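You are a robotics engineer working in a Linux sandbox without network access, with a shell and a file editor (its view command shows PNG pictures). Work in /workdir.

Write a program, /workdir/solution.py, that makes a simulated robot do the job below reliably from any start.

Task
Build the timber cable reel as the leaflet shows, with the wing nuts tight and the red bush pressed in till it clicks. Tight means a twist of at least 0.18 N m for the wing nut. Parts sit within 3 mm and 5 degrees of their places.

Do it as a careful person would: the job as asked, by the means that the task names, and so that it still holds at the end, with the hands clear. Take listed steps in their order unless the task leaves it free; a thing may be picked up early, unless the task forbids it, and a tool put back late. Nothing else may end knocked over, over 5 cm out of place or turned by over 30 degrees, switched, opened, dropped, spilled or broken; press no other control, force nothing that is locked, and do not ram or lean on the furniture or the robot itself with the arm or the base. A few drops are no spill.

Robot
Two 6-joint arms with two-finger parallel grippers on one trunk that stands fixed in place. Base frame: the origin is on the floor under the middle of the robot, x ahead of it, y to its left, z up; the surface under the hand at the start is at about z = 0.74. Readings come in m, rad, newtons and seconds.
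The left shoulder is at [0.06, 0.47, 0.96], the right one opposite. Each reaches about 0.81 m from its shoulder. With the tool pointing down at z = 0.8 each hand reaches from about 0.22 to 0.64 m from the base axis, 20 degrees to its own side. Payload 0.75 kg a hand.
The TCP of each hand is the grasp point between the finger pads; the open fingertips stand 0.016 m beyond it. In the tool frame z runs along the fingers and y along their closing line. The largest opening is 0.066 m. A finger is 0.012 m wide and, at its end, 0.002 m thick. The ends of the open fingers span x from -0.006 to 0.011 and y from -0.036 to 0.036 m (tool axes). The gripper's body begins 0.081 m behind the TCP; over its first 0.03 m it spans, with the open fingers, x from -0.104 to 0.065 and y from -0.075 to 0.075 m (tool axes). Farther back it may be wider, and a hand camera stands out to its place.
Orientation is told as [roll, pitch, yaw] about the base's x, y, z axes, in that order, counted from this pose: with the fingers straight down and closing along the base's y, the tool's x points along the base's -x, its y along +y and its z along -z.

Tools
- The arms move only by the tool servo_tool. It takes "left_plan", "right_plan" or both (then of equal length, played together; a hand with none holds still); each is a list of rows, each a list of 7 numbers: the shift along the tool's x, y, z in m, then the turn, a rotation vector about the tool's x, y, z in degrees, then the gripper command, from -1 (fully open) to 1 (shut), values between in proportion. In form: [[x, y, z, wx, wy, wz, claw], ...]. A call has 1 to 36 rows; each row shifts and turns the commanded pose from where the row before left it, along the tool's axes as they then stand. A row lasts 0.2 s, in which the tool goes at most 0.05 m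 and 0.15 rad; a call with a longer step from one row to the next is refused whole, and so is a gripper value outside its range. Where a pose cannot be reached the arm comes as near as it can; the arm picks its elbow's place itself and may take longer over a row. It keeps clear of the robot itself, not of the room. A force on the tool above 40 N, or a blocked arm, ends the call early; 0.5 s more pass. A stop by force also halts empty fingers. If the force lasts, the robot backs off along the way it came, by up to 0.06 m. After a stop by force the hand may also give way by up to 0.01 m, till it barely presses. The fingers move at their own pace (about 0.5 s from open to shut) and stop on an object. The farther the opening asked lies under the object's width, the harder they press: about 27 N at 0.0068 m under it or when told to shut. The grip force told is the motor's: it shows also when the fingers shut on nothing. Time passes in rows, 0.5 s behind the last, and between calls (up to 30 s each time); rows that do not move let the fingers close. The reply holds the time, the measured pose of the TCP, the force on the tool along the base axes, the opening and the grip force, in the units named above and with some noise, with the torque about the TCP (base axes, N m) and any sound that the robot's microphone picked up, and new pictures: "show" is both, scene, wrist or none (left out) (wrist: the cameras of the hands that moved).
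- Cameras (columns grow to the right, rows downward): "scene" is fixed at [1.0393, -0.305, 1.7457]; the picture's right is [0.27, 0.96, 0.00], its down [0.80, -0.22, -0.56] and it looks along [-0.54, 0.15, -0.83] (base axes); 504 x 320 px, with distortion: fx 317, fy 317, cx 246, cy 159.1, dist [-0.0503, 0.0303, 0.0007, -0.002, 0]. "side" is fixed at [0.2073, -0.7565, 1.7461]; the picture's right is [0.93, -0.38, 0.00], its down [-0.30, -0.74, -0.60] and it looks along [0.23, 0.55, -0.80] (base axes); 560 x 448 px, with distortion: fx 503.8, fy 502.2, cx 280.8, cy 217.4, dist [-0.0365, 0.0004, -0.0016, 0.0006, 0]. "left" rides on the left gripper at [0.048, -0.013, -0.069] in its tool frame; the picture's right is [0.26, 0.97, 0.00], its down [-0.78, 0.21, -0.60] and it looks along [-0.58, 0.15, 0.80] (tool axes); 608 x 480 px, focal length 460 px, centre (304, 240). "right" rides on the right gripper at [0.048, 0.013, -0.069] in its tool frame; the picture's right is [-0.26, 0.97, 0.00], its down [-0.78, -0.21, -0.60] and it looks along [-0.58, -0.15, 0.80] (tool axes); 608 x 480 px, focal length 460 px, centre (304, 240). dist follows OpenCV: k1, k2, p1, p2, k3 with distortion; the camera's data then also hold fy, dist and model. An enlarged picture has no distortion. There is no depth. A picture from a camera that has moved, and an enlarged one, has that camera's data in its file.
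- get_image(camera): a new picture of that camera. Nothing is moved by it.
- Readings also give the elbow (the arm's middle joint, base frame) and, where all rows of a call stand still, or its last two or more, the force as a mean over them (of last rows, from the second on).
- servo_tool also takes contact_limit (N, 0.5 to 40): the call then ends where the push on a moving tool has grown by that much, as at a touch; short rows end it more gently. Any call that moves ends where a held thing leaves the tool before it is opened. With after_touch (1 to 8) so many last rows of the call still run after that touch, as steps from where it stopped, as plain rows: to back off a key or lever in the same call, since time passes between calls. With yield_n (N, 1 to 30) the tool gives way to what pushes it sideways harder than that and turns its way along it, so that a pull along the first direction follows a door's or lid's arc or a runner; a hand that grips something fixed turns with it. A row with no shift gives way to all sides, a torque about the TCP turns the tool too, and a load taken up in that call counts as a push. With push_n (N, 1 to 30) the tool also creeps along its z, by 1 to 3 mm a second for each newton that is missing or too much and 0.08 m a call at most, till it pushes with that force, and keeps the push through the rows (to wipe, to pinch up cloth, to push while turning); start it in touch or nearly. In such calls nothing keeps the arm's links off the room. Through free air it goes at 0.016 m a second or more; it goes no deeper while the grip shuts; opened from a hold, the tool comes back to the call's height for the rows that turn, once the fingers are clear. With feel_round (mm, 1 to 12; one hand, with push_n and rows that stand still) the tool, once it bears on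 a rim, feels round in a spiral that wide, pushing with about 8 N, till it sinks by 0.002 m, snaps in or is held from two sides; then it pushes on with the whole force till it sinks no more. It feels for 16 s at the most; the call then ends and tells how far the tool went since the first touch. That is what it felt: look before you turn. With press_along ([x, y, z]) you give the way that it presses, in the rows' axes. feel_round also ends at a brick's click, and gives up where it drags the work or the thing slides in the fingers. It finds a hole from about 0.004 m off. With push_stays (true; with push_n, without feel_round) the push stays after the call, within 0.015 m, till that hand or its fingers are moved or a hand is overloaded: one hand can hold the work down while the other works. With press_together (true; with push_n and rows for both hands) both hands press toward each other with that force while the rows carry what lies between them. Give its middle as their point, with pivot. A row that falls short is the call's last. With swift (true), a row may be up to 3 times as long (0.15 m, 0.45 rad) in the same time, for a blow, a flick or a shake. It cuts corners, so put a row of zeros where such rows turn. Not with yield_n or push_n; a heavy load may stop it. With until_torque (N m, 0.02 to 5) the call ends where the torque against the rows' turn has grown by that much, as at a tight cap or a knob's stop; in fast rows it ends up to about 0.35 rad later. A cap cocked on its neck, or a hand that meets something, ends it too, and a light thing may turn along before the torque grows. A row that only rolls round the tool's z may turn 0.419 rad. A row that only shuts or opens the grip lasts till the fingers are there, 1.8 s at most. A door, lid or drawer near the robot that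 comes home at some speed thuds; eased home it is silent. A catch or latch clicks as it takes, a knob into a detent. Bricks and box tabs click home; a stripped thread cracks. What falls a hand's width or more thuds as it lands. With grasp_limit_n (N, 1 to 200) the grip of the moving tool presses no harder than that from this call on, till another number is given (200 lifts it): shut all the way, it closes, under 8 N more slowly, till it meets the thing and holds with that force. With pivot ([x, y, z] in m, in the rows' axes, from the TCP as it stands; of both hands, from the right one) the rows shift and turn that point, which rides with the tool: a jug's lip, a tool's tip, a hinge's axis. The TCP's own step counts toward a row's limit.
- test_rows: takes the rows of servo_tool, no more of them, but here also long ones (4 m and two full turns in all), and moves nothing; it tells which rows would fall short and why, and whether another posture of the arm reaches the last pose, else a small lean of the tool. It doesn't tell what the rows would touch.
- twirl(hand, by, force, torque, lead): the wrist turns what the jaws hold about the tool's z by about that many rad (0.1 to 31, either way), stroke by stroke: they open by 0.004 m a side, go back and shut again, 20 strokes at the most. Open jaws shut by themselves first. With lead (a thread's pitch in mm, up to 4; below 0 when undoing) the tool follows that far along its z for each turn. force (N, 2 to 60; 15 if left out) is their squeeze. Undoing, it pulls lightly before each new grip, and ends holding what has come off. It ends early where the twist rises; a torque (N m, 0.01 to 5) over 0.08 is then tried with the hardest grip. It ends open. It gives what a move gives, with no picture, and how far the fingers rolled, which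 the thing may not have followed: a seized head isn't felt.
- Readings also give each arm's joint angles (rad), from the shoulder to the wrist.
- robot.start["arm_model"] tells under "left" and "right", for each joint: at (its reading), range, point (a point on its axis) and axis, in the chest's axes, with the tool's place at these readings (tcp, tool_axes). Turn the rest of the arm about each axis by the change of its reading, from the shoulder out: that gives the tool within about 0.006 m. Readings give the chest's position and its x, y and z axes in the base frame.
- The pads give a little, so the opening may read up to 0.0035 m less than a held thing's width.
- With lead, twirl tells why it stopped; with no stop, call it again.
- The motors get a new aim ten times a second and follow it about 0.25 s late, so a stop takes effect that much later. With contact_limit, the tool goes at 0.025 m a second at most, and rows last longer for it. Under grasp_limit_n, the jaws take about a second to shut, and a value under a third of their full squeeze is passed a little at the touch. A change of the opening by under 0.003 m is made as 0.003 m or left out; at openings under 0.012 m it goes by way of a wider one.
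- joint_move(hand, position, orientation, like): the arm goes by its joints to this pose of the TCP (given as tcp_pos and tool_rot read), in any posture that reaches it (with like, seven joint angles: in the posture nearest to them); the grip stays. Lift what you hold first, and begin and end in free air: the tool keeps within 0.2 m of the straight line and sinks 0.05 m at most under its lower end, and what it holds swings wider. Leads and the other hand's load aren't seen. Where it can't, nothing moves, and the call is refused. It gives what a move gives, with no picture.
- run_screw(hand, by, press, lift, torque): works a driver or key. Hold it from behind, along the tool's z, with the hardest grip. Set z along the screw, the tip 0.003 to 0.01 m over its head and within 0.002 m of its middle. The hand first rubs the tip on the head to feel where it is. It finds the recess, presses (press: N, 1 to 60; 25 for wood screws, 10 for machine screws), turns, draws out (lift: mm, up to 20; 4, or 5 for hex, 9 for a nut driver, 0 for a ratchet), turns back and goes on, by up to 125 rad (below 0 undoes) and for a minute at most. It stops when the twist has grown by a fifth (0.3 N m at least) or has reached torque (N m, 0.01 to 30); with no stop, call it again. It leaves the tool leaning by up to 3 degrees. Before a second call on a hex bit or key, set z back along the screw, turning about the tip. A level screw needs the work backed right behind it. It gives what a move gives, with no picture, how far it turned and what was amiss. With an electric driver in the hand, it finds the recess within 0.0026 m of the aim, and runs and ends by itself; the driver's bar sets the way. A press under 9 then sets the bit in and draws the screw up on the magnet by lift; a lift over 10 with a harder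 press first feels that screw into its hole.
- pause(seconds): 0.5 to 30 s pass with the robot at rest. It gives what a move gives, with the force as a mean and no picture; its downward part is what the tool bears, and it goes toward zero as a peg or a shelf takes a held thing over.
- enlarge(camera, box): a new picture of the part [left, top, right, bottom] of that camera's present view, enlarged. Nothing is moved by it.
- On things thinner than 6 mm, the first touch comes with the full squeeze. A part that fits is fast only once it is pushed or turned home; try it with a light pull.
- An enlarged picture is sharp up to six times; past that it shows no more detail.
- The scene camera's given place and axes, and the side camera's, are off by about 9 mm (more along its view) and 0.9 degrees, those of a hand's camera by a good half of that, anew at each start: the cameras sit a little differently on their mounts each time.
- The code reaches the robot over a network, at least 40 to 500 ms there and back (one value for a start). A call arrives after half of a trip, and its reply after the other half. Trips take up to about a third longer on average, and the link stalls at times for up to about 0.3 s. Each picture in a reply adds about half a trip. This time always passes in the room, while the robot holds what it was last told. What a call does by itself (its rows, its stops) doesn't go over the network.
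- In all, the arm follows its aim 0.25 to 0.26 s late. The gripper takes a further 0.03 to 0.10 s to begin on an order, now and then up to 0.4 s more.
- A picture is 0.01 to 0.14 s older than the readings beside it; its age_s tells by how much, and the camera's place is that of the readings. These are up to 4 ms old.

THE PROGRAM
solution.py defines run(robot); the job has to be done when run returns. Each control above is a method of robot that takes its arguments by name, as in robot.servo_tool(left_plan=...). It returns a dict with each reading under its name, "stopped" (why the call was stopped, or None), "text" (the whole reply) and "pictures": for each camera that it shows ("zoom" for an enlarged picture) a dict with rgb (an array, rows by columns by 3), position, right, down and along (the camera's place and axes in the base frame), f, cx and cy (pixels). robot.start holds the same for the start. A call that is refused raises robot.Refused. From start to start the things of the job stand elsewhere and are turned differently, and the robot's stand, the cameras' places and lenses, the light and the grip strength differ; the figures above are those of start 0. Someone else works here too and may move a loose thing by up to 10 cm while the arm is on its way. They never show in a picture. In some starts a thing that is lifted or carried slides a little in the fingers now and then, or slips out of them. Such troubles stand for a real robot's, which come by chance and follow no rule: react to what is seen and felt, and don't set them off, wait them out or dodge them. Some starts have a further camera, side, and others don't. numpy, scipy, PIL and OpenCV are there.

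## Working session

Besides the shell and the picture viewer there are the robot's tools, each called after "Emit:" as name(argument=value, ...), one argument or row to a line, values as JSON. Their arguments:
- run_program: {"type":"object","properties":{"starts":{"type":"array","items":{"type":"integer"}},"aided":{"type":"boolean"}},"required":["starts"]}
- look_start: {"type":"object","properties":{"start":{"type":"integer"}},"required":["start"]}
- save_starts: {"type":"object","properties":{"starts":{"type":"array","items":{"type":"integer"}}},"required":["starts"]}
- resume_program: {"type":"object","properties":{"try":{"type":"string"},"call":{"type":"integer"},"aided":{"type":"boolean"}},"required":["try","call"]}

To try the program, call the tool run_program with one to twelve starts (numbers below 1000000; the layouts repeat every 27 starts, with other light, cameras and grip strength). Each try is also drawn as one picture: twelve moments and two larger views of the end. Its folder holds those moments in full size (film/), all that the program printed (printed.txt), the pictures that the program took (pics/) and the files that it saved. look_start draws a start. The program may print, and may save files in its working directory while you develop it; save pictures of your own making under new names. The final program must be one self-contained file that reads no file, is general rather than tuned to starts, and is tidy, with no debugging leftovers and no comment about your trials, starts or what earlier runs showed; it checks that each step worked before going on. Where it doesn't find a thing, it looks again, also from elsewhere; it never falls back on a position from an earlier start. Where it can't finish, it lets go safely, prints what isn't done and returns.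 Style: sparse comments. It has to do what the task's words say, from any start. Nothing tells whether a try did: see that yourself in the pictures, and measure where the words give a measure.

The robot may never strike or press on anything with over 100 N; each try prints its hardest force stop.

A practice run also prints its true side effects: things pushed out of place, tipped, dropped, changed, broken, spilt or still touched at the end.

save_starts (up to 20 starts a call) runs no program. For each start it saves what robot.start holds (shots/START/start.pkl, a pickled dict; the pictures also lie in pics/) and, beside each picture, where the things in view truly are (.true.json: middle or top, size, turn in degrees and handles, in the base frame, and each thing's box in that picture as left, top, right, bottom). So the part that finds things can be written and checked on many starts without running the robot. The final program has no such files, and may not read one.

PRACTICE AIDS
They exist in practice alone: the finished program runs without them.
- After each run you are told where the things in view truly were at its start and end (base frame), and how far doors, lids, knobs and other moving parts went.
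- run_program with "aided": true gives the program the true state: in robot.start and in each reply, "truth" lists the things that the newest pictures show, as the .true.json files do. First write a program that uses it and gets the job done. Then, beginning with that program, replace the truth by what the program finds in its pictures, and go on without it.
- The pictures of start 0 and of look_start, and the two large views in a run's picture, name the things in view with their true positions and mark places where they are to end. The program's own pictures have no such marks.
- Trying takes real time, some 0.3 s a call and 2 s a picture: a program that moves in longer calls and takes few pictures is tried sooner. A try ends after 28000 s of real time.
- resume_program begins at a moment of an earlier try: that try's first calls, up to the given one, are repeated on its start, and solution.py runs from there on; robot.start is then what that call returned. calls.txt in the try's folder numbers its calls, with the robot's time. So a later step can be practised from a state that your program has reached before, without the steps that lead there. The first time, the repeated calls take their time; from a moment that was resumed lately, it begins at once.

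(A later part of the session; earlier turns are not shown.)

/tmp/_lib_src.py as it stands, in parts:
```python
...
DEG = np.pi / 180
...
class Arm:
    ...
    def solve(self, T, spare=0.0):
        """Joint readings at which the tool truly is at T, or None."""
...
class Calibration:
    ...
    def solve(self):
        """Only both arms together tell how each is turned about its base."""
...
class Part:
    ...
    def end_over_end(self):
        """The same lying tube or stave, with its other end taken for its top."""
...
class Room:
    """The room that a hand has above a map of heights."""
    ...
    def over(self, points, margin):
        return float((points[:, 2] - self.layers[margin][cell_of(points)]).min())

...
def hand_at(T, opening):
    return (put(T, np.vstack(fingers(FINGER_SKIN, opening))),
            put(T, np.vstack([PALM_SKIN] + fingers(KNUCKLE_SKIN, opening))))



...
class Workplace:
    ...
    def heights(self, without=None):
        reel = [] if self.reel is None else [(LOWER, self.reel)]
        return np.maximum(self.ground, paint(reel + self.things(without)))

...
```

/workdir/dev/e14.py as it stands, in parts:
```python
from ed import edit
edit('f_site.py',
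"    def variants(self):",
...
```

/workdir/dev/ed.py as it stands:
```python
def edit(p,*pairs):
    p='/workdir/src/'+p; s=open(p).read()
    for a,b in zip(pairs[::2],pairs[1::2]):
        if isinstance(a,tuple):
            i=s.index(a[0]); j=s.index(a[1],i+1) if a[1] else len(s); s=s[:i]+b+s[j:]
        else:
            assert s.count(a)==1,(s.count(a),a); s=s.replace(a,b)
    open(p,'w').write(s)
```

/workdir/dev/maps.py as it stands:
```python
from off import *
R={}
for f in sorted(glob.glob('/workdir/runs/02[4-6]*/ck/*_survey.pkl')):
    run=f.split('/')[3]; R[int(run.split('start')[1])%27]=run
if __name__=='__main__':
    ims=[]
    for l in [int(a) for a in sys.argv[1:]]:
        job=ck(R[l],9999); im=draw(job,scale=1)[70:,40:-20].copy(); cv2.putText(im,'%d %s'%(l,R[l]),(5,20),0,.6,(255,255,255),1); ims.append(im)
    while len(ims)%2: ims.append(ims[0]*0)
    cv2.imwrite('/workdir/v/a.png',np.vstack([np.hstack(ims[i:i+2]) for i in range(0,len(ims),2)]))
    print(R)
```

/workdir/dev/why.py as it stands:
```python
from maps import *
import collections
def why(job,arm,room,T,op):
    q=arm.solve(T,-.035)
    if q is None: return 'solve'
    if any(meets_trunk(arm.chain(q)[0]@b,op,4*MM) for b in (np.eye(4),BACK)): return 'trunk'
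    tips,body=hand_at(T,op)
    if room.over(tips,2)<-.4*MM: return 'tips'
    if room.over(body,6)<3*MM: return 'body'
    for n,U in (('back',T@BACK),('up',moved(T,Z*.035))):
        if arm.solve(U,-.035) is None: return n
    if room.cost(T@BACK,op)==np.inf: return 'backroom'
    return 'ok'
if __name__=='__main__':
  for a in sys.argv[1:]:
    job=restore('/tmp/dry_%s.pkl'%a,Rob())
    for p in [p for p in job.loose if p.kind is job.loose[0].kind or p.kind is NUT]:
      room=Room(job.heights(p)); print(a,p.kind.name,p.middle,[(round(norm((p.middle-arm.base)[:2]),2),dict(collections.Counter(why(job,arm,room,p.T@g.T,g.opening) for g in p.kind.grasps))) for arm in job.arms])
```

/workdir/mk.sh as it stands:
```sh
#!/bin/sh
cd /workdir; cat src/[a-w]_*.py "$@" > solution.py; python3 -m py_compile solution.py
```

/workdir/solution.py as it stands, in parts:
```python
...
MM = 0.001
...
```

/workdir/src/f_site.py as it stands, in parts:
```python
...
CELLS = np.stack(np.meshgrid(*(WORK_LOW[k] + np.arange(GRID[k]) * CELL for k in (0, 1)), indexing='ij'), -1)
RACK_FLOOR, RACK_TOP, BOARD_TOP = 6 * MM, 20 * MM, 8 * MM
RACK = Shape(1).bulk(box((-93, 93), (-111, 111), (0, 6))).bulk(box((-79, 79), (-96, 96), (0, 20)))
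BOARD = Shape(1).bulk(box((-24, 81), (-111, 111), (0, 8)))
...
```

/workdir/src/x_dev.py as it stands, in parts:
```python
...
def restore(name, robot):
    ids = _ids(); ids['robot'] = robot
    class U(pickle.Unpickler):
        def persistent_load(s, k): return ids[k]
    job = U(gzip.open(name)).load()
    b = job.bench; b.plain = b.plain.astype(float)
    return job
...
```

```bash
cd /workdir/dev; python3 - <<'EOF'
from why import *
job=restore('/tmp/tum_93b.pkl',Rob()); p=job.loose.pop()
room=Room(job.heights())
for q in (p,p.end_over_end()):
    print(q.T)
    for g in q.kind.grasps[22:]:
        T=q.T@g.T; w=why(job,job.left,room,T,g.opening)
        if T[2,2]<-.3: print(round(g.tilt/DEG),w,T[:3,2],job.left.solve(T,-.5),round(room.over(hand_at(T,g.opening)[0],2)*1e3,1))
EOF
```

```text
[[-0.02  1.   -0.01  0.57]
 [-0.05 -0.01 -1.    0.17]
 [-1.   -0.02  0.05  0.76]
 [ 0.    0.    0.    1.  ]]
90 solve [-0.02 -0.05 -1.  ] None 1.8
75 solve [-0.01  0.21 -0.98] None 1.1
60 solve [-0.01  0.45 -0.89] None 0.2
45 solve [-0.    0.67 -0.74] None -0.4
45 solve [-0.    0.67 -0.74] None -0.3
60 solve [-0.01  0.45 -0.89] None 0.2
75 solve [-0.01  0.21 -0.98] None 1.1
90 solve [-0.02 -0.05 -1.  ] None 1.8
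[[-0.02 -1.    0.01  0.57]
 [-0.05  0.01  1.    0.07]
 [-1.    0.02 -0.05  0.77]
 [ 0.    0.    0.    1.  ]]
90 tips [-0.02 -0.05 -1.  ] [-0.55  1.17  0.56 -0.02  1.38 -2.13] -1.3
75 tips [-0.02 -0.31 -0.95] [-0.47  1.03  0.88 -0.29  1.11 -1.93] -2.4
60 tips [-0.02 -0.54 -0.84] [-0.38  0.99  1.05 -0.62  0.98 -1.64] -3.2
45 tips [-0.02 -0.74 -0.67] [-0.31  1.01  1.14 -0.98  0.98 -1.32] -3.7
45 tips [-0.02 -0.74 -0.67] [-0.32  1.01  1.13 -0.97  0.99  1.8 ] -3.6
60 tips [-0.02 -0.54 -0.84] [-0.4   0.99  1.03 -0.62  0.99  1.48] -3.2
75 tips [-0.02 -0.31 -0.95] [-0.48  1.04  0.85 -0.28  1.12  1.19] -2.4
90 solve [-0.02 -0.05 -1.  ] [-0.56  1.21  0.48 -0.02  1.42  1.  ] -1.3
```

```bash
cd /workdir/dev; python3 - <<'EOF'
from ed import edit
edit('f_site.py',"6 * MM, 20 * MM, 8 * MM","6 * MM, 18 * MM, 8 * MM","(-96, 96), (0, 20)","(-96, 96), (0, 18)")
EOF
python3 dry.py 0 3 17; cd ..; ./mk.sh src/x_dev.py; python3 -m pyflakes solution.py 2>/dev/null | head
```

```text
 3/0 built 19 picks tu1 st16 up1 wa8 wi8 bu2 cpu 35 
17/0 built 19 picks tu1 st16 up1 wa6 wi10 bu2 cpu 45 
```

Emit:
run_program(
  starts=[100,102,103,104,105,106,107,125,108,109],
  aided=true,
)

```text
start 100: the program ran to its end; ended at 1977 s after 869 calls; force stops 0; side effects: none; picture: runs/029_start100/film.png
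truly, at the start (base frame, m): lower flange middle [0.43, -0.15, 0.803], turned -90.0 degrees; spindle tube middle [0.559, -0.314, 0.797], turned -73.0 degrees; upper flange middle [0.407, -0.557, 0.756], turned -163.0 degrees; stave middle [0.435, 0.057, 0.796], turned -90.0 degrees; stave middle [0.435, 0.109, 0.796], turned -90.0 degrees; stave middle [0.435, 0.161, 0.796], turned -90.0 degrees; stave middle [0.435, 0.213, 0.796], turned -90.0 degrees; stave middle [0.53, 0.057, 0.796], turned -90.0 degrees; stave middle [0.53, 0.109, 0.796], turned -90.0 degrees; stave middle [0.53, 0.161, 0.796], turned -90.0 degrees; stave middle [0.53, 0.213, 0.796], turned -90.0 degrees; thick washer middle [0.275, 0.045, 0.758], turned -90.0 degrees; thick washer middle [0.275, 0.105, 0.758], turned -90.0 degrees; thick washer middle [0.275, 0.165, 0.758], turned -90.0 degrees; thick washer middle [0.275, 0.225, 0.758], turned -90.0 degrees; wing nut middle [0.326, 0.107, 0.756], turned 10.0 degrees
truly, at the end (base frame, m): lower flange middle [0.391, -0.201, 0.803], turned -87.0 degrees; spindle tube middle [0.39, -0.201, 0.804], turned -67.0 degrees; upper flange middle [0.391, -0.201, 0.854], turned -177.0 degrees; stave middle [0.367, -0.269, 0.797], turned -109.0 degrees; stave middle [0.422, -0.266, 0.797], turned -64.0 degrees; stave middle [0.455, -0.169, 0.797], turned 26.0 degrees; stave middle [0.359, -0.136, 0.797], turned 116.0 degrees; stave middle [0.458, -0.224, 0.797], turned -19.0 degrees; stave middle [0.414, -0.133, 0.797], turned 71.0 degrees; stave middle [0.322, -0.177, 0.797], turned 161.0 degrees; stave middle [0.326, -0.232, 0.797], turned -154.0 degrees; thick washer middle [0.432, -0.237, 0.856], turned -94.0 degrees; thick washer middle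 [0.428, -0.159, 0.856], turned -94.0 degrees; thick washer middle [0.349, -0.164, 0.856], turned -94.0 degrees; thick washer middle [0.353, -0.243, 0.856], turned -88.0 degrees; wing nut middle [0.428, -0.159, 0.868], turned 100.0 degrees
The reel is built.
built 19 calls 869 pics 178 cpu 117 clock 1977.1

start 102: the program ran to its end; ended at 1765 s after 869 calls; force stops 0; side effects: none; picture: runs/029_start102/film.png
truly, at the start (base frame, m): lower flange middle [0.455, -0.198, 0.803], turned -94.0 degrees; spindle tube middle [0.57, -0.378, 0.797], turned -89.0 degrees; upper flange middle [0.407, -0.524, 0.756], turned -84.0 degrees; stave middle [0.435, 0.007, 0.796], turned -90.0 degrees; stave middle [0.435, 0.059, 0.796], turned -90.0 degrees; stave middle [0.435, 0.111, 0.796], turned -90.0 degrees; stave middle [0.435, 0.163, 0.796], turned -90.0 degrees; stave middle [0.53, 0.007, 0.796], turned -90.0 degrees; stave middle [0.53, 0.059, 0.796], turned -90.0 degrees; stave middle [0.53, 0.111, 0.796], turned -90.0 degrees; stave middle [0.53, 0.163, 0.796], turned -90.0 degrees; thick washer middle [0.275, -0.005, 0.758], turned -90.0 degrees; thick washer middle [0.275, 0.055, 0.758], turned -90.0 degrees; thick washer middle [0.275, 0.115, 0.758], turned -90.0 degrees; thick washer middle [0.275, 0.175, 0.758], turned -90.0 degrees; wing nut middle [0.335, 0.122, 0.756], turned -58.0 degrees
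truly, at the end (base frame, m): lower flange middle [0.407, -0.236, 0.803], turned -103.0 degrees; spindle tube middle [0.406, -0.237, 0.804], turned -101.0 degrees; upper flange middle [0.406, -0.236, 0.854], turned -103.0 degrees; stave middle [0.365, -0.295, 0.797], turned -126.0 degrees; stave middle [0.418, -0.308, 0.797], turned -80.0 degrees; stave middle [0.478, -0.225, 0.797], turned 9.0 degrees; stave middle [0.396, -0.165, 0.797], turned 99.0 degrees; stave middle [0.465, -0.279, 0.797], turned -36.0 degrees; stave middle [0.449, -0.178, 0.797], turned 54.0 degrees; stave middle [0.348, -0.194, 0.797], turned 144.0 degrees; stave middle [0.335, -0.249, 0.797], turned -171.0 degrees; thick washer middle [0.436, -0.284, 0.856], turned -113.0 degrees; thick washer middle [0.453, -0.207, 0.856], turned -103.0 degrees; thick washer middle [0.376, -0.189, 0.856], turned -108.0 degrees; thick washer middle [0.359, -0.266, 0.856], turned -96.0 degrees; wing nut middle [0.454, -0.207, 0.868], turned 92.0 degrees
The reel is built.
built 19 calls 869 pics 181 cpu 113 clock 1765.2

start 103: the program ran to its end; ended at 2472 s after 1079 calls; force stops 0; side effects: none; picture: runs/029_start103/film.png
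truly, at the start (base frame, m): lower flange middle [0.496, -0.094, 0.803], turned 96.0 degrees; spindle tube middle [0.611, -0.276, 0.797], turned -66.0 degrees; upper flange middle [0.403, -0.486, 0.756], turned 87.0 degrees; stave middle [0.485, 0.107, 0.796], turned -90.0 degrees; stave middle [0.485, 0.159, 0.796], turned -90.0 degrees; stave middle [0.485, 0.211, 0.796], turned -90.0 degrees; stave middle [0.485, 0.263, 0.796], turned -90.0 degrees; stave middle [0.58, 0.107, 0.796], turned -90.0 degrees; stave middle [0.58, 0.159, 0.796], turned -90.0 degrees; stave middle [0.58, 0.211, 0.796], turned -90.0 degrees; stave middle [0.58, 0.263, 0.796], turned -90.0 degrees; thick washer middle [0.325, 0.095, 0.758], turned -90.0 degrees; thick washer middle [0.325, 0.155, 0.758], turned -90.0 degrees; thick washer middle [0.325, 0.215, 0.758], turned -90.0 degrees; thick washer middle [0.325, 0.275, 0.758], turned -90.0 degrees; wing nut middle [0.505, 0.384, 0.748], turned 53.0 degrees
truly, at the end (base frame, m): lower flange middle [0.349, -0.206, 0.803], turned 80.0 degrees; spindle tube middle [0.349, -0.206, 0.804], turned 99.0 degrees; upper flange middle [0.35, -0.206, 0.854], turned 80.0 degrees; stave middle [0.311, -0.267, 0.797], turned -122.0 degrees; stave middle [0.365, -0.276, 0.797], turned -77.0 degrees; stave middle [0.42, -0.19, 0.797], turned 13.0 degrees; stave middle [0.334, -0.136, 0.797], turned 103.0 degrees; stave middle [0.411, -0.244, 0.797], turned -32.0 degrees; stave middle [0.388, -0.145, 0.797], turned 58.0 degrees; stave middle [0.288, -0.167, 0.797], turned 148.0 degrees; stave middle [0.279, -0.222, 0.797], turned -167.0 degrees; thick washer middle [0.395, -0.174, 0.856], turned -91.0 degrees; wing nut middle [0.317,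 -0.16, 0.868], turned -38.0 degrees; wing nut middle [0.395, -0.174, 0.868], turned -64.0 degrees; wing nut middle [0.303, -0.238, 0.868], turned -66.0 degrees; wing nut middle [0.382, -0.252, 0.868], turned -80.0 degrees
The reel is built.
built 19 calls 1079 pics 249 cpu 221 clock 2472.1

start 104: the program ran to its end; ended at 1835 s after 855 calls; force stops 0; side effects: none; picture: runs/029_start104/film.png
truly, at the start (base frame, m): lower flange middle [0.417, -0.102, 0.803], turned -92.0 degrees; spindle tube middle [0.579, -0.219, 0.797], turned -90.0 degrees; upper flange middle [0.4, -0.438, 0.756], turned -80.0 degrees; stave middle [0.435, 0.107, 0.796], turned -90.0 degrees; stave middle [0.435, 0.159, 0.796], turned -90.0 degrees; stave middle [0.435, 0.211, 0.796], turned -90.0 degrees; stave middle [0.435, 0.263, 0.796], turned -90.0 degrees; stave middle [0.53, 0.107, 0.796], turned -90.0 degrees; stave middle [0.53, 0.159, 0.796], turned -90.0 degrees; stave middle [0.53, 0.211, 0.796], turned -90.0 degrees; stave middle [0.53, 0.263, 0.796], turned -90.0 degrees; thick washer middle [0.275, 0.095, 0.758], turned -90.0 degrees; thick washer middle [0.275, 0.155, 0.758], turned -90.0 degrees; thick washer middle [0.275, 0.215, 0.758], turned -90.0 degrees; thick washer middle [0.275, 0.275, 0.758], turned -90.0 degrees; wing nut middle [0.703, 0.187, 0.748], turned 10.0 degrees
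truly, at the end (base frame, m): lower flange middle [0.384, -0.184, 0.803], turned -87.0 degrees; spindle tube middle [0.384, -0.184, 0.804], turned -87.0 degrees; upper flange middle [0.383, -0.184, 0.854], turned -87.0 degrees; stave middle [0.36, -0.252, 0.797], turned -109.0 degrees; stave middle [0.415, -0.249, 0.797], turned -64.0 degrees; stave middle [0.448, -0.152, 0.797], turned 26.0 degrees; stave middle [0.353, -0.119, 0.797], turned 116.0 degrees; stave middle [0.451, -0.208, 0.797], turned -19.0 degrees; stave middle [0.407, -0.116, 0.797], turned 71.0 degrees; stave middle [0.315, -0.161, 0.797], turned 161.0 degrees; stave middle [0.319, -0.216, 0.797], turned -154.0 degrees; thick washer middle [0.425, -0.222, 0.856], turned -94.0 degrees; thick washer middle [0.421, -0.142, 0.856], turned -97.0 degrees; thick washer middle [0.341, -0.147, 0.856], turned -79.0 degrees; thick washer middle [0.346, -0.226, 0.856], turned -50.0 degrees; wing nut middle [0.346, -0.226, 0.868], turned -36.0 degrees
The reel is built.
built 19 calls 855 pics 186 cpu 111 clock 1835.0

start 105: the program ran to its end; ended at 1958 s after 922 calls; force stops 0; side effects: none; picture: runs/029_start105/film.png
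truly, at the start (base frame, m): lower flange middle [0.489, -0.077, 0.803], turned 79.0 degrees; spindle tube middle [0.596, -0.255, 0.797], turned -75.0 degrees; upper flange middle [0.435, -0.525, 0.756], turned -103.0 degrees; stave middle [0.485, 0.107, 0.796], turned -90.0 degrees; stave middle [0.485, 0.159, 0.796], turned -90.0 degrees; stave middle [0.485, 0.211, 0.796], turned -90.0 degrees; stave middle [0.485, 0.263, 0.796], turned -90.0 degrees; stave middle [0.58, 0.107, 0.796], turned -90.0 degrees; stave middle [0.58, 0.159, 0.796], turned -90.0 degrees; stave middle [0.58, 0.211, 0.796], turned -90.0 degrees; stave middle [0.58, 0.263, 0.796], turned -90.0 degrees; thick washer middle [0.325, 0.095, 0.758], turned -90.0 degrees; thick washer middle [0.325, 0.155, 0.758], turned -90.0 degrees; thick washer middle [0.325, 0.215, 0.758], turned -90.0 degrees; thick washer middle [0.325, 0.275, 0.758], turned -90.0 degrees; wing nut middle [0.414, 0.354, 0.748], turned -160.0 degrees
truly, at the end (base frame, m): lower flange middle [0.344, -0.27, 0.803], turned 175.0 degrees; spindle tube middle [0.343, -0.27, 0.804], turned 10.0 degrees; upper flange middle [0.343, -0.27, 0.854], turned -5.0 degrees; stave middle [0.408, -0.303, 0.797], turned -27.0 degrees; stave middle [0.413, -0.249, 0.797], turned 17.0 degrees; stave middle [0.323, -0.201, 0.797], turned 107.0 degrees; stave middle [0.275, -0.291, 0.797], turned -163.0 degrees; stave middle [0.377, -0.206, 0.797], turned 62.0 degrees; stave middle [0.28, -0.236, 0.797], turned 152.0 degrees; stave middle [0.31, -0.334, 0.797], turned -117.0 degrees; stave middle [0.366, -0.339, 0.797], turned -72.0 degrees; thick washer middle [0.38, -0.313, 0.856], turned -12.0 degrees; thick washer middle [0.308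, -0.227, 0.856], turned -15.0 degrees; thick washer middle [0.387, -0.234, 0.856], turned -13.0 degrees; thick washer middle [0.301, -0.305, 0.856], turned -12.0 degrees; wing nut middle [0.386, -0.234, 0.868], turned -34.0 degrees
The reel is built.
built 19 calls 922 pics 207 cpu 141 clock 1958.1

start 106: the program ran to its end; ended at 1805 s after 867 calls; force stops 0; side effects: none; picture: runs/029_start106/film.png
truly, at the start (base frame, m): lower flange middle [0.505, 0.03, 0.803], turned -90.0 degrees; spindle tube middle [0.517, -0.128, 0.797], turned -77.0 degrees; upper flange middle [0.448, -0.378, 0.756], turned -26.0 degrees; stave middle [0.485, 0.207, 0.796], turned -90.0 degrees; stave middle [0.485, 0.259, 0.796], turned -90.0 degrees; stave middle [0.485, 0.311, 0.796], turned -90.0 degrees; stave middle [0.485, 0.363, 0.796], turned -90.0 degrees; stave middle [0.58, 0.207, 0.796], turned -90.0 degrees; stave middle [0.58, 0.259, 0.796], turned -90.0 degrees; stave middle [0.58, 0.311, 0.796], turned -90.0 degrees; stave middle [0.58, 0.363, 0.796], turned -90.0 degrees; thick washer middle [0.325, 0.195, 0.758], turned -90.0 degrees; thick washer middle [0.325, 0.255, 0.758], turned -90.0 degrees; thick washer middle [0.325, 0.315, 0.758], turned -90.0 degrees; thick washer middle [0.325, 0.375, 0.758], turned -90.0 degrees; wing nut middle [0.455, 0.454, 0.748], turned 59.0 degrees
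truly, at the end (base frame, m): lower flange middle [0.371, -0.144, 0.803], turned -98.0 degrees; spindle tube middle [0.371, -0.144, 0.804], turned -80.0 degrees; upper flange middle [0.371, -0.144, 0.854], turned -8.0 degrees; stave middle [0.389, -0.213, 0.797], turned -75.0 degrees; stave middle [0.433, -0.18, 0.797], turned -30.0 degrees; stave middle [0.408, -0.082, 0.797], turned 59.0 degrees; stave middle [0.309, -0.106, 0.797], turned 149.0 degrees; stave middle [0.441, -0.126, 0.797], turned 14.0 degrees; stave middle [0.354, -0.073, 0.797], turned 104.0 degrees; stave middle [0.301, -0.162, 0.797], turned -165.0 degrees; stave middle [0.334, -0.206, 0.797], turned -120.0 degrees; thick washer middle [0.405, -0.188, 0.856], turned -105.0 degrees; thick washer middle [0.415, -0.11, 0.856], turned -64.0 degrees; thick washer middle [0.337, -0.099, 0.856], turned -105.0 degrees; thick washer middle [0.327, -0.178, 0.856], turned -105.0 degrees; wing nut middle [0.515, 0.453, 0.748], turned 66.0 degrees
Not done: 1 x wing nut, 1 x bush (the wing nut was lost from sight).
built 17 calls 867 pics 202 cpu 184 clock 1805.3

start 107: the program ran to its end; ended at 2004 s after 915 calls; force stops 0; side effects: none; picture: runs/029_start107/film.png
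truly, at the start (base frame, m): lower flange middle [0.516, -0.08, 0.803], turned -87.0 degrees; spindle tube middle [0.602, -0.294, 0.797], turned -106.0 degrees; upper flange middle [0.595, -0.504, 0.756], turned -175.0 degrees; stave middle [0.485, 0.107, 0.796], turned -90.0 degrees; stave middle [0.485, 0.159, 0.796], turned -90.0 degrees; stave middle [0.485, 0.211, 0.796], turned -90.0 degrees; stave middle [0.485, 0.263, 0.796], turned -90.0 degrees; stave middle [0.58, 0.107, 0.796], turned -90.0 degrees; stave middle [0.58, 0.159, 0.796], turned -90.0 degrees; stave middle [0.58, 0.211, 0.796], turned -90.0 degrees; stave middle [0.58, 0.263, 0.796], turned -90.0 degrees; thick washer middle [0.325, 0.095, 0.758], turned -90.0 degrees; thick washer middle [0.325, 0.155, 0.758], turned -90.0 degrees; thick washer middle [0.325, 0.215, 0.758], turned -90.0 degrees; thick washer middle [0.325, 0.275, 0.758], turned -90.0 degrees; wing nut middle [0.3, -0.055, 0.748], turned 39.0 degrees
truly, at the end (base frame, m): lower flange middle [0.381, -0.21, 0.803], turned -101.0 degrees; spindle tube middle [0.382, -0.21, 0.804], turned -117.0 degrees; upper flange middle [0.381, -0.21, 0.854], turned 168.0 degrees; stave middle [0.341, -0.27, 0.797], turned -124.0 degrees; stave middle [0.395, -0.281, 0.797], turned -79.0 degrees; stave middle [0.452, -0.196, 0.797], turned 11.0 degrees; stave middle [0.368, -0.139, 0.797], turned 101.0 degrees; stave middle [0.441, -0.25, 0.797], turned -34.0 degrees; stave middle [0.422, -0.15, 0.797], turned 56.0 degrees; stave middle [0.322, -0.169, 0.797], turned 146.0 degrees; stave middle [0.31, -0.224, 0.797], turned -169.0 degrees; thick washer middle [0.412, -0.256, 0.856], turned -111.0 degrees; thick washer middle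 [0.428, -0.179, 0.856], turned -94.0 degrees; thick washer middle [0.35, -0.164, 0.856], turned -112.0 degrees; thick washer middle [0.335, -0.241, 0.856], turned -111.0 degrees; wing nut middle [0.412, -0.257, 0.868], turned -83.0 degrees
The reel is built.
built 19 calls 915 pics 193 cpu 111 clock 2004.2

start 125: the program ran to its end; ended at 3439 s after 1123 calls; force stops 0; side effects: none; picture: runs/029_start125/film.png
truly, at the start (base frame, m): lower flange middle [0.513, -0.205, 0.803], turned -92.0 degrees; spindle tube middle [0.54, -0.417, 0.797], turned -112.0 degrees; upper flange middle [0.522, -0.592, 0.756], turned 8.0 degrees; stave middle [0.485, 0.007, 0.796], turned -90.0 degrees; stave middle [0.485, 0.059, 0.796], turned -90.0 degrees; stave middle [0.485, 0.111, 0.796], turned -90.0 degrees; stave middle [0.485, 0.163, 0.796], turned -90.0 degrees; stave middle [0.58, 0.007, 0.796], turned -90.0 degrees; stave middle [0.58, 0.059, 0.796], turned -90.0 degrees; stave middle [0.58, 0.111, 0.796], turned -90.0 degrees; stave middle [0.58, 0.163, 0.796], turned -90.0 degrees; thick washer middle [0.325, -0.005, 0.758], turned -90.0 degrees; thick washer middle [0.325, 0.055, 0.758], turned -90.0 degrees; thick washer middle [0.325, 0.115, 0.758], turned -90.0 degrees; thick washer middle [0.325, 0.175, 0.758], turned -90.0 degrees; wing nut middle [0.484, -0.041, 0.748], turned 38.0 degrees
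truly, at the end (base frame, m): lower flange middle [0.457, -0.256, 0.803], turned -85.0 degrees; spindle tube middle [0.457, -0.256, 0.804], turned -103.0 degrees; upper flange middle [0.458, -0.256, 0.854], turned 5.0 degrees; stave middle [0.436, -0.325, 0.797], turned -108.0 degrees; stave middle [0.491, -0.32, 0.797], turned -63.0 degrees; stave middle [0.522, -0.223, 0.797], turned 28.0 degrees; stave middle [0.425, -0.192, 0.797], turned 118.0 degrees; stave middle [0.526, -0.278, 0.797], turned -18.0 degrees; stave middle [0.479, -0.187, 0.797], turned 73.0 degrees; stave middle [0.389, -0.234, 0.797], turned 162.0 degrees; stave middle [0.393, -0.288, 0.797], turned -153.0 degrees; thick washer middle [0.421, -0.299, 0.856], turned -93.0 degrees; thick washer middle [0.5, -0.292, 0.856], turned -85.0 degrees; thick washer middle [0.493, -0.213, 0.856], turned -33.0 degrees; thick washer middle [0.415, -0.22, 0.856], turned -77.0 degrees; wing nut middle [0.494, -0.213, 0.868], turned -40.0 degrees
Not done: 1 x wing nut, 1 x bush (a wing nut cannot be found).
built 17 calls 1123 pics 409 cpu 997 clock 3438.9

start 108: the program ran to its end; ended at 1761 s after 887 calls; force stops 0; side effects: none; picture: runs/029_start108/film.png
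truly, at the start (base frame, m): lower flange middle [0.445, -0.088, 0.803], turned -9.0 degrees; spindle tube middle [0.594, -0.295, 0.797], turned -57.0 degrees; upper flange middle [0.575, -0.482, 0.756], turned -167.0 degrees; stave middle [0.485, 0.107, 0.796], turned -90.0 degrees; stave middle [0.485, 0.159, 0.796], turned -90.0 degrees; stave middle [0.485, 0.211, 0.796], turned -90.0 degrees; stave middle [0.485, 0.263, 0.796], turned -90.0 degrees; stave middle [0.58, 0.107, 0.796], turned -90.0 degrees; stave middle [0.58, 0.159, 0.796], turned -90.0 degrees; stave middle [0.58, 0.211, 0.796], turned -90.0 degrees; stave middle [0.58, 0.263, 0.796], turned -90.0 degrees; thick washer middle [0.325, 0.095, 0.758], turned -90.0 degrees; thick washer middle [0.325, 0.155, 0.758], turned -90.0 degrees; thick washer middle [0.325, 0.215, 0.758], turned -90.0 degrees; thick washer middle [0.325, 0.275, 0.758], turned -90.0 degrees; wing nut middle [0.301, 0.355, 0.748], turned 60.0 degrees
truly, at the end (base frame, m): lower flange middle [0.386, -0.206, 0.803], turned -9.0 degrees; spindle tube middle [0.386, -0.205, 0.804], turned -64.0 degrees; upper flange middle [0.387, -0.205, 0.854], turned 171.0 degrees; stave middle [0.35, -0.267, 0.797], turned -121.0 degrees; stave middle [0.404, -0.275, 0.797], turned -76.0 degrees; stave middle [0.456, -0.188, 0.797], turned 14.0 degrees; stave middle [0.37, -0.135, 0.797], turned 103.0 degrees; stave middle [0.448, -0.243, 0.797], turned -31.0 degrees; stave middle [0.424, -0.144, 0.797], turned 59.0 degrees; stave middle [0.325, -0.167, 0.797], turned 149.0 degrees; stave middle [0.317, -0.223, 0.797], turned -166.0 degrees; thick washer middle [0.42, -0.25, 0.856], turned -109.0 degrees; thick washer middle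 [0.432, -0.172, 0.856], turned -101.0 degrees; thick washer middle [0.353, -0.161, 0.856], turned -104.0 degrees; thick washer middle [0.342, -0.239, 0.856], turned -105.0 degrees; wing nut middle [0.432, -0.172, 0.868], turned -85.0 degrees
The reel is built.
built 19 calls 887 pics 188 cpu 103 clock 1760.5

start 109: the program ran to its end; ended at 1829 s after 831 calls; force stops 0; side effects: none; picture: runs/029_start109/film.png
truly, at the start (base frame, m): lower flange middle [0.362, -0.129, 0.803], turned 6.0 degrees; spindle tube middle [0.592, -0.309, 0.797], turned -75.0 degrees; upper flange middle [0.457, -0.491, 0.756], turned 14.0 degrees; stave middle [0.435, 0.057, 0.796], turned -90.0 degrees; stave middle [0.435, 0.109, 0.796], turned -90.0 degrees; stave middle [0.435, 0.161, 0.796], turned -90.0 degrees; stave middle [0.435, 0.213, 0.796], turned -90.0 degrees; stave middle [0.53, 0.057, 0.796], turned -90.0 degrees; stave middle [0.53, 0.109, 0.796], turned -90.0 degrees; stave middle [0.53, 0.161, 0.796], turned -90.0 degrees; stave middle [0.53, 0.213, 0.796], turned -90.0 degrees; thick washer middle [0.275, 0.045, 0.758], turned -90.0 degrees; thick washer middle [0.275, 0.105, 0.758], turned -90.0 degrees; thick washer middle [0.275, 0.165, 0.758], turned -90.0 degrees; thick washer middle [0.275, 0.225, 0.758], turned -90.0 degrees; wing nut middle [0.468, 0.292, 0.748], turned 108.0 degrees
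truly, at the end (base frame, m): lower flange middle [0.355, -0.139, 0.803], turned -3.0 degrees; spindle tube middle [0.355, -0.139, 0.804], turned -88.0 degrees; upper flange middle [0.355, -0.14, 0.854], turned -3.0 degrees; stave middle [0.324, -0.205, 0.797], turned -116.0 degrees; stave middle [0.378, -0.208, 0.797], turned -71.0 degrees; stave middle [0.423, -0.116, 0.797], turned 19.0 degrees; stave middle [0.332, -0.071, 0.797], turned 109.0 degrees; stave middle [0.42, -0.171, 0.797], turned -26.0 degrees; stave middle [0.387, -0.075, 0.797], turned 64.0 degrees; stave middle [0.29, -0.109, 0.797], turned 155.0 degrees; stave middle [0.287, -0.164, 0.797], turned -160.0 degrees; thick washer middle [0.393, -0.181, 0.856], turned -102.0 degrees; thick washer middle [0.396, -0.102, 0.856], turned -100.0 degrees; thick washer middle [0.317, -0.098, 0.856], turned -102.0 degrees; thick washer middle [0.313, -0.177, 0.856], turned -103.0 degrees; wing nut middle [0.396, -0.102, 0.868], turned 146.0 degrees
The reel is built.
built 19 calls 831 pics 183 cpu 124 clock 1828.6
```

```bash
cd /workdir; cp -r runs/029_start* keep/; cp -r src keep/src_029; for s in 100 102 103 104 105 106 107 108 109 125; do echo == $s; grep "TROUBLE" keep/029_start$s/dbg.txt | cut -c1-110 | head -30; done
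```

```text
== 100
== 102
409 841 TROUBLE Trouble('the fingers missed the washer')
== 103
159 430 TROUBLE Moved('the reel was lost from sight')
174 478 TROUBLE Lost('the tube was lost from sight')
182 503 TROUBLE Lost('the stave was lost from sight')
332 889 TROUBLE Moved('the reel was lost from sight')
355 944 TROUBLE Moved('the reel was lost from sight')
369 992 TROUBLE Lost('the tube was lost from sight')
== 104
== 105
84 241 TROUBLE Lost('the stave was lost from sight')
156 388 TROUBLE Lost('the stave was lost from sight')
403 891 TROUBLE Trouble('the fingers missed the washer')
577 1240 TROUBLE Trouble('the wing nut is not seen on its rod')
580 1244 TROUBLE Moved('the reel was lost from sight')
582 1254 TROUBLE Trouble('the wing nut is not seen on its rod')
583 1255 TROUBLE Lost('the wing nut was lost from sight')
== 106
258 561 TROUBLE Trouble('the stave does not go in')
326 695 TROUBLE Lost('the stave was lost from sight')
364 770 TROUBLE Lost('the stave was lost from sight')
750 1479 TROUBLE Lost('the wing nut was lost from sight')
844 1676 TROUBLE Trouble('no hand can move the wing nut')
844 1676 TROUBLE Trouble('no hand can move the wing nut')
844 1676 TROUBLE Lost('the wing nut was lost from sight')
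848 1696 TROUBLE Trouble('no hand can move the wing nut')
848 1696 TROUBLE Trouble('no hand can move the wing nut')
848 1696 TROUBLE Lost('the wing nut was lost from sight')
851 1713 TROUBLE Trouble('no hand can move the wing nut')
851 1713 TROUBLE Trouble('no hand can move the wing nut')
851 1713 TROUBLE Lost('the wing nut was lost from sight')
854 1729 TROUBLE Trouble('no hand can move the wing nut')
854 1729 TROUBLE Trouble('no hand can move the wing nut')
854 1729 TROUBLE Lost('the wing nut was lost from sight')
857 1746 TROUBLE Trouble('no hand can move the wing nut')
857 1746 TROUBLE Trouble('no hand can move the wing nut')
857 1746 TROUBLE Lost('the wing nut was lost from sight')
860 1762 TROUBLE Trouble('no hand can move the wing nut')
860 1762 TROUBLE Trouble('no hand can move the wing nut')
860 1762 TROUBLE Lost('the wing nut was lost from sight')
863 1779 TROUBLE Trouble('no hand can move the wing nut')
863 1779 TROUBLE Trouble('no hand can move the wing nut')
863 1779 TROUBLE Lost('the wing nut was lost from sight')
866 1795 TROUBLE Trouble('no hand can move the wing nut')
866 1795 TROUBLE Trouble('no hand can move the wing nut')
866 1795 TROUBLE Lost('the wing nut was lost from sight')
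== 107
== 108
== 109
426 968 TROUBLE Trouble('the left hand does not reach there')
533 1197 TROUBLE Trouble('the left hand does not reach there')
== 125
361 778 TROUBLE Trouble('the fingers missed the wing nut')
365 787 TROUBLE Lost('the wing nut was lost from sight')
532 1133 TROUBLE Lost('the wing nut was lost from sight')
830 1712 TROUBLE Trouble('no hand can move the wing nut')
830 1712 TROUBLE Trouble('no hand can move the wing nut')
830 1712 TROUBLE Lost('the wing nut was lost from sight')
840 1784 TROUBLE Trouble('no hand can move the wing nut')
840 1784 TROUBLE Trouble('no hand can move the wing nut')
840 1784 TROUBLE Lost('the wing nut was lost from sight')
929 2358 TROUBLE Trouble('a wing nut cannot be found')
994 2726 TROUBLE Trouble('a wing nut cannot be found')
1059 3088 TROUBLE Trouble('a wing nut cannot be found')
1122 3433 TROUBLE Trouble('a wing nut cannot be found')
```

```bash
cd /workdir; sed -n '725,765p;835,852p' keep/029_start106/dbg.txt | cut -c1-210; grep -n "TROUBLE" keep/029_start106/dbg.txt | head -5
```

```text
818 1640   see wing nut 0.89 144 [-0.5 -0.7  0.7  0.7  2.1  3.5]
820 1642   settle 2 [0.  0.  0.1 6.4 4.5 1.2] -0.1
822 1648     turned 1.0 p [344.4 -97.2 882.2] q6 2.688 w 32.7 F [1.4, 1.6, 0.2] Tz 0.05 None  sl [ -0.6 -18.6  -8.5  -1.6   4.1  12.8] 
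824 1651   see wing nut 0.89 143 [-0.5 -0.5  0.6 -0.3  1.  -0. ]
825 1652   settle 1 [ 0.1 -0.  -0.6  7.2  4.2  1.7] 0.6
827 1657     turned 0.4 p [343.8 -97.5 882.3] q6 2.686 w 32.7 F [1.3, 0.8, -0.5] Tz 0.05 None  sl [ -0.9 -18.8  -8.3  -0.9   3.1  12.1] 
829 1660   see wing nut 0.9 144 [-0.5 -0.5  0.8  1.1  0.7 -1.8]
831 1662   settle 2 [ 0.2 -0.2 -0.4  7.2  4.1  1.1] 0.4
841 1672   tighten 0.05 [-1. 22. 21. 20. 22. 27. 27. 30.] 0.28
841 1672     turned -0.2 p [343.3 -98.  882.1] q6 0.480 w 32.7 F [0.5, 0.0, 0.4] Tz 0.35 None  sl [ -0.3 -18.6  -7.1   0.1  -0.2  68.7] 
844 1676   reel 0.92 154 [-3.8 -2.7 -0.4  3.2 -0.5 29.6]
844 1676   see wing nut 0.82 135 [-0.4  0.2  0.7 -0.5  1.4  5. ]
844 1676   sits wing nut [-0.1  0.3  0.2 -0.5  1.4  5. ]
844 1676 === step 17 cpu 114 pics 181
844 1676 fetch wing nut inf
844 1676 shift wing nut []
844 1676 TROUBLE Trouble('no hand can move the wing nut')
844 1676 === step 17 cpu 115 pics 181
844 1676 fetch wing nut inf
844 1676 shift wing nut []
844 1676 TROUBLE Trouble('no hand can move the wing nut')
844 1676 === step 17 cpu 115 pics 181
844 1676 fetch wing nut inf
844 1676 shift wing nut []
844 1676 TROUBLE Lost('the wing nut was lost from sight')
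847 1693   closer wing nut [519.2 454.7 740. ] [740.] [(0.5, array([519.2, 455. , 748. ]))]
848 1696   tumbled [(0.9, array([519.5, 455.5, 747.4]), 90), (0.89, array([519.6, 455.6, 747. ]), 90)]
848 1696   found wing nut 0.9 [519.5 455.5 747.4] 90 True
848 1696 === step 17 cpu 124 pics 184
848 1696 fetch wing nut inf
848 1696 shift wing nut []
848 1696 TROUBLE Trouble('no hand can move the wing nut')
848 1696 === step 17 cpu 125 pics 184
848 1696 fetch wing nut inf
848 1696 shift wing nut []
848 1696 TROUBLE Trouble('no hand can move the wing nut')
848 1696 === step 17 cpu 125 pics 184
848 1696 fetch wing nut inf
848 1696 shift wing nut []
848 1696 TROUBLE Lost('the wing nut was lost from sight')
850 1709   closer wing nut [519.9 454.1 740. ] [740.] [(0.51, array([519.3, 455.1, 748. ]))]
863 1779 TROUBLE Trouble('no hand can move the wing nut')
863 1779 === step 17 cpu 172 pics 199
863 1779 fetch wing nut inf
863 1779 shift wing nut []
863 1779 TROUBLE Lost('the wing nut was lost from sight')
865 1792   closer wing nut [519.3 455.  740. ] [740.] [(0.5, array([519.8, 455. , 748. ]))]
866 1795   tumbled [(0.79, array([520.1, 455.5, 746.5]), 89), (0.79, array([519.7, 455.5, 746.9]), 90)]
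866 1795   found wing nut 0.79 [520.1 455.5 746.5] 89 True
866 1795 === step 17 cpu 183 pics 202
866 1795 fetch wing nut inf
866 1795 shift wing nut []
866 1795 TROUBLE Trouble('no hand can move the wing nut')
866 1795 === step 17 cpu 183 pics 202
866 1795 fetch wing nut inf
866 1795 shift wing nut []
866 1795 TROUBLE Trouble('no hand can move the wing nut')
866 1795 === step 17 cpu 184 pics 202
866 1795 fetch wing nut inf
237:258 561 TROUBLE Trouble('the stave does not go in')
306:326 695 TROUBLE Lost('the stave was lost from sight')
345:364 770 TROUBLE Lost('the stave was lost from sight')
668:750 1479 TROUBLE Lost('the wing nut was lost from sight')
741:844 1676 TROUBLE Trouble('no hand can move the wing nut')
```

```bash
cd /workdir; awk '$1>=352 && $1<=392' keep/029_start125/dbg.txt | cut -c1-210; echo; awk '$1>=524 && $1<=545' keep/029_start125/dbg.txt | cut -c1-210;  echo; awk '$1>=826 && $1<=870' keep/029_start125/dbg.txt | cut -c1-210
```

```text
354 763   reel 0.93 133 [-1.  -0.3  1.1 -4.7 -2.7  4.9]
354 763   see stave 0.97 63 [-0.4  0.7  2.1 -0.6  0.8 -0.5]
354 763   sits stave [-0.3  0.9  0.5 -0.6  0.8 -0.5]
354 763 === step 9 cpu 69 pics 88
354 763 shift wing nut [('right', 9.78)]
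354 763 pick right wing nut [647.  -38.7 748. ] tilt 53 q None
355 772   see wing nut 0.9 137 [ 1.5  0.  -1.3 -7.4 -0.4  9.6]
358 775   settle 2 [-1.3  1.3 -0.2 -4.9 -2.6  1.4] 0.2
360 777   settle 1 [ -0.7  -0.8   0.5   3.3  -1.  -12. ] -0.4
361 778   grip 0.0 25.9 [ 0.7  0.8 -0.4 -3.3  1.  12. ] False 11
361 778 TROUBLE Trouble('the fingers missed the wing nut')
363 781 === step 9 cpu 74 pics 89
363 781 shift wing nut [('right', 11.81)]
363 781 pick right wing nut [647.7 -39.2 748. ] tilt 53 q None
364 786   see wing nut 0.38 137 [  12.6    5.8   -2.  -315.8  109.  -194. ]
365 787   see wing nut 0.32 137 [  17.6    9.7   -4.3 -322.8   97.9 -137.7]
365 787 TROUBLE Lost('the wing nut was lost from sight')
368 798   closer wing nut [637.2 -40.  758. ] [740.] []
369 801   tumbled []
370 815   closer wing nut [637.2 -40.  740. ] [740.] [(0.32, array([642.6, -27.3, 748. ]))]
371 816   tumbled [(0.32, array([642.6, -27.3, 748. ]), 90)]
371 816   found wing nut 0.32 [642.6 -27.3 748. ] 90 True
375 850   closer wing nut [595.9 126.3 758. ] [746. 758.] []
376 854   tumbled []
379 877   closer wing nut [645.8 -25.9 740. ] [740.] []
380 878   tumbled [(0.89, array([644.7, -27.9, 745.7]), 90), (0.89, array([644.6, -27.9, 745.8]), 90)]
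380 878   found wing nut 0.89 [644.7 -27.9 745.7] 90 True
380 878 === step 9 cpu 127 pics 104
381 885   reel 0.96 224 [-0.1  0.   0.3 -3.1 -2.1  1.8]
382 887   reel 0.95 236 [ 0.6 -0.1  0.6 -4.3 -1.8  2.2]
382 887   see tube 0.94 125 [-1.1 -0.1  2.9  0.6 -1.3  0. ]
382 887   sits tube [-0.6 -0.   0.7  0.6 -1.3  0. ]
382 887   reel 0.95 230 [ 0.   0.   0.6 -4.2 -1.8  0. ]
382 887   see stave 0.91 99 [ 0.9 -0.8  0.4 -1.8  2.3  3.1]
382 887   sits stave [ 1.1 -0.8  0.1 -1.8  2.3  3.1]
382 887   reel 0.95 230 [-0.  -0.   0.6 -4.2 -1.8  0. ]
382 887   see stave 0.91 104 [-0.4 -0.4  0.   3.5  6.  -4.8]
382 887   sits stave [-0.1 -0.6  0.   3.5  6.  -4.8]
382 887   reel 0.95 230 [ 0.   0.   0.6 -4.2 -1.8 -0. ]
382 887   see stave 0.98 157 [ 3.3 -0.8 -3.9  0.3 -5.6 -5.6]
382 887   sits stave [ 1.5 -0.6 -1.1  0.3 -5.6 -5.6]
382 887   reel 0.95 230 [ 0.   0.   0.6 -4.2 -1.8 -0. ]
382 887   see stave 0.97 132 [ 2.2  0.2 -2.6 -0.7  0.7 -6.2]
382 887   sits stave [ 1.3 -0.1 -0.7 -0.7  0.7 -6.2]
382 887   reel 0.95 230 [-0.  -0.   0.6 -4.2 -1.8  0. ]
382 887   see stave 0.94 105 [  1.   -1.3   3.1  -4.2  -1.6 -14.7]
382 887   sits stave [  1.7  -0.5   0.8  -4.2  -1.6 -14.7]
382 887   reel 0.95 230 [ 0.   0.   0.6 -4.2 -1.8 -0. ]
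382 887   see stave 0.94 91 [ 1.9  1.9 -3.5  3.  -0.  -7.7]
382 887   sits stave [ 1.6  1.1 -0.9  3.  -0.  -7.7]
382 887   reel 0.95 230 [ 0.  -0.   0.6 -4.2 -1.8  0. ]
382 887   see stave 0.98 82 [ 0.1  0.2 -6.2  0.7  0.  -5.4]
382 887   sits stave [ 0.2 -0.1 -2.2  0.7  0.  -5.4]
382 887   reel 0.95 230 [-0.  -0.   0.6 -4.2 -1.8 -0. ]
382 887   see stave 0.93 87 [  0.1   0.4  -2.8  -2.    2.8 -11. ]
382 887   sits stave [  0.2   0.7  -0.6  -2.    2.8 -11. ]
382 887 fetch upper flange 0.02
382 887 pick right upper flange [ 517.2 -592.4  740. ] tilt 0 q [-0.2  0.7  1.5 -0.   0.9  0.1]
383 891   see upper flange 0.94 188 [ 0.3  0.2  1.9  1.  -4.2  0.6]
385 893   settle 1 [-0.1 -0.6  1.9 -6.5  0.2  0. ] -1.9
386 894   settle 0 [-0.  -0.4 -0.3 -3.7  0.1  4.9] 0.2
387 896   grip 39.3 33.0 [ 0.   0.3  0.2  3.7 -0.1 -4.9] False 16
389 901   held [0.98, 0.98] 125 [-0.1 -0.1 -1.  -0.  -1.4 -3.2]
390 908   reel 1.0 114 [-0.1 -0.3  0.3 -2.1 -1.7  8.7]
390 908   aside 0.89 356 [-0.6 -0.7 -0.5  0.7  1.5  8.1]

524 1110   reel 0.8 181 [ 0.4 -0.   0.6 -3.4 -2.2  1.2]
524 1110   see washer 0.87 70 [ 0.2  0.5 -2.2 -0.2  1.2 -0. ]
524 1110   sits washer [-0.3  0.3 -0.6 -0.2  1.2 -0. ]
524 1110 === step 14 cpu 136 pics 129
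524 1110 fetch wing nut inf
524 1110 shift wing nut [('right', 1.44), ('right', 4.31)]
524 1110 pick right wing nut [ 355.1 -742.2  748.1] tilt 75 q [-0.9  0.6  1.8  0.3  0.9  1. ]
525 1120   see wing nut 0.73 115 [  3.5  -0.2   0.8 171.4 161.    4.5]
527 1122   settle 1 [-0.3  1.1  2.6  4.  -0.4  1.5] -2.6
528 1123   settle 0 [ 0.2 -0.  -0.   3.  -1.1 -3.1] 8.1
529 1124   touch 2.0 [ 1.  -0.3  1.9 -2.1 -5.3  1.8] [-4.3, 3.8, 9.3]
530 1125   grip 32.2 33.1 [ 1.  -0.3  1.9 -2.1 -5.3  1.8] True 13
531 1127 set right [ 456.  -352.   857.2] q [-0.1  0.5  1.8  0.9  1.3 -2.2]
532 1133   HEARD  thud
532 1133   width 0.0
532 1133 TROUBLE Lost('the wing nut was lost from sight')
534 1143   closer wing nut [ 642.2 -348.3  740. ] [740.] [(0.49, array([ 642.1, -349.9,  748. ]))]
535 1149   tumbled [(0.77, array([ 642.6, -348.7,  746.9]), 118), (0.77, array([ 642.6, -348.8,  746.9]), 118)]
535 1149   found wing nut 0.77 [ 642.6 -348.7  746.9] 118 True
535 1149 === step 14 cpu 149 pics 133
535 1149 shift wing nut [('right', 5.78)]
535 1149 pick right wing nut [ 651.8 -347.8  751.9] tilt 90 q [0.  0.9 1.3 0.9 0.7 0.7]
536 1160   see wing nut 0.79 134 [ -0.4   0.2   2.4 -11.3 -14.5   0.1]
538 1162   settle 1 [-0.5  0.2  2.1  4.3  1.3  4.5] -2.0
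541 1165   settle 2 [ 0.  -0.6 -0.   4.2  6.1 -1.7] 2.2
543 1167   touch 5.5 [ 0.7  0.4  1.8 -0.9 -4.4 -6.6] [-1.8, -0.1, 10.2]
544 1168   grip 9.5 33.2 [ 0.7  0.4  1.8 -0.9 -4.4 -6.6] True 12
545 1170 set right [ 409.3 -651.9  748. ] q [-0.3  0.8  1.5 -0.3  1.3 -0.4]

827 1708   tighten 0.04 [25. 21. 28. 22. 31.] 0.27
827 1708     turned 0.4 p [ 491.8 -212.7  881.4] q6 2.820 w 32.3 F [-4.1, -3.3, -0.5] Tz 0.35 None  sl [ -1.3 -21.1  -6.    3.2   0.2  43.5] 
830 1712   reel 0.89 225 [-7.3 -0.6  0.2 -5.5 -2.6 22.4]
830 1712   see wing nut 0.85 148 [ 0.5 -0.2  0.6 -1.3 -2.9  2.3]
830 1712   sits wing nut [ 0.3 -0.3  0.1 -1.3 -2.9  2.3]
830 1712 === step 17 cpu 175 pics 181
830 1712 fetch wing nut inf
830 1712 shift wing nut []
830 1712 TROUBLE Trouble('no hand can move the wing nut')
830 1712 === step 17 cpu 175 pics 181
830 1712 fetch wing nut inf
830 1712 shift wing nut []
830 1712 TROUBLE Trouble('no hand can move the wing nut')
830 1712 === step 17 cpu 176 pics 181
830 1712 fetch wing nut inf
830 1712 shift wing nut []
830 1712 TROUBLE Lost('the wing nut was lost from sight')
833 1732   closer wing nut [645.2 -29.1 740. ] [740.] []
835 1745   tumbled []
837 1764   closer wing nut [644.7 -27.9 758. ] [740.] []
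838 1766   tumbled []
839 1782   closer wing nut [644.7 -27.9 740. ] [740.] []
840 1784   tumbled [(0.73, array([710.6,  21.5, 746.7]), 78), (0.72, array([700.1, -46. , 746.5]), 87)]
840 1784   found wing nut 0.73 [710.6  21.5 746.7] 78 True
840 1784 === step 17 cpu 217 pics 189
840 1784 fetch wing nut inf
840 1784 shift wing nut []
840 1784 TROUBLE Trouble('no hand can move the wing nut')
840 1784 === step 17 cpu 218 pics 189
840 1784 fetch wing nut inf
840 1784 shift wing nut []
840 1784 TROUBLE Trouble('no hand can move the wing nut')
840 1784 === step 17 cpu 218 pics 189
840 1784 fetch wing nut inf
840 1784 shift wing nut []
840 1784 TROUBLE Lost('the wing nut was lost from sight')
845 1825   closer wing nut [644.6 -26.5 740. ] [740.] []
847 1838   tumbled []
851 1862   closer wing nut [643.9 -26.8 740. ] [740.] []
853 1875   tumbled []
854 1883   closer wing nut [710.6  21.5 748. ] [740.] []
855 1884   tumbled []
860 1923   closer wing nut [633.2 -17.  746. ] [740. 746.] []
861 1924   tumbled []
```

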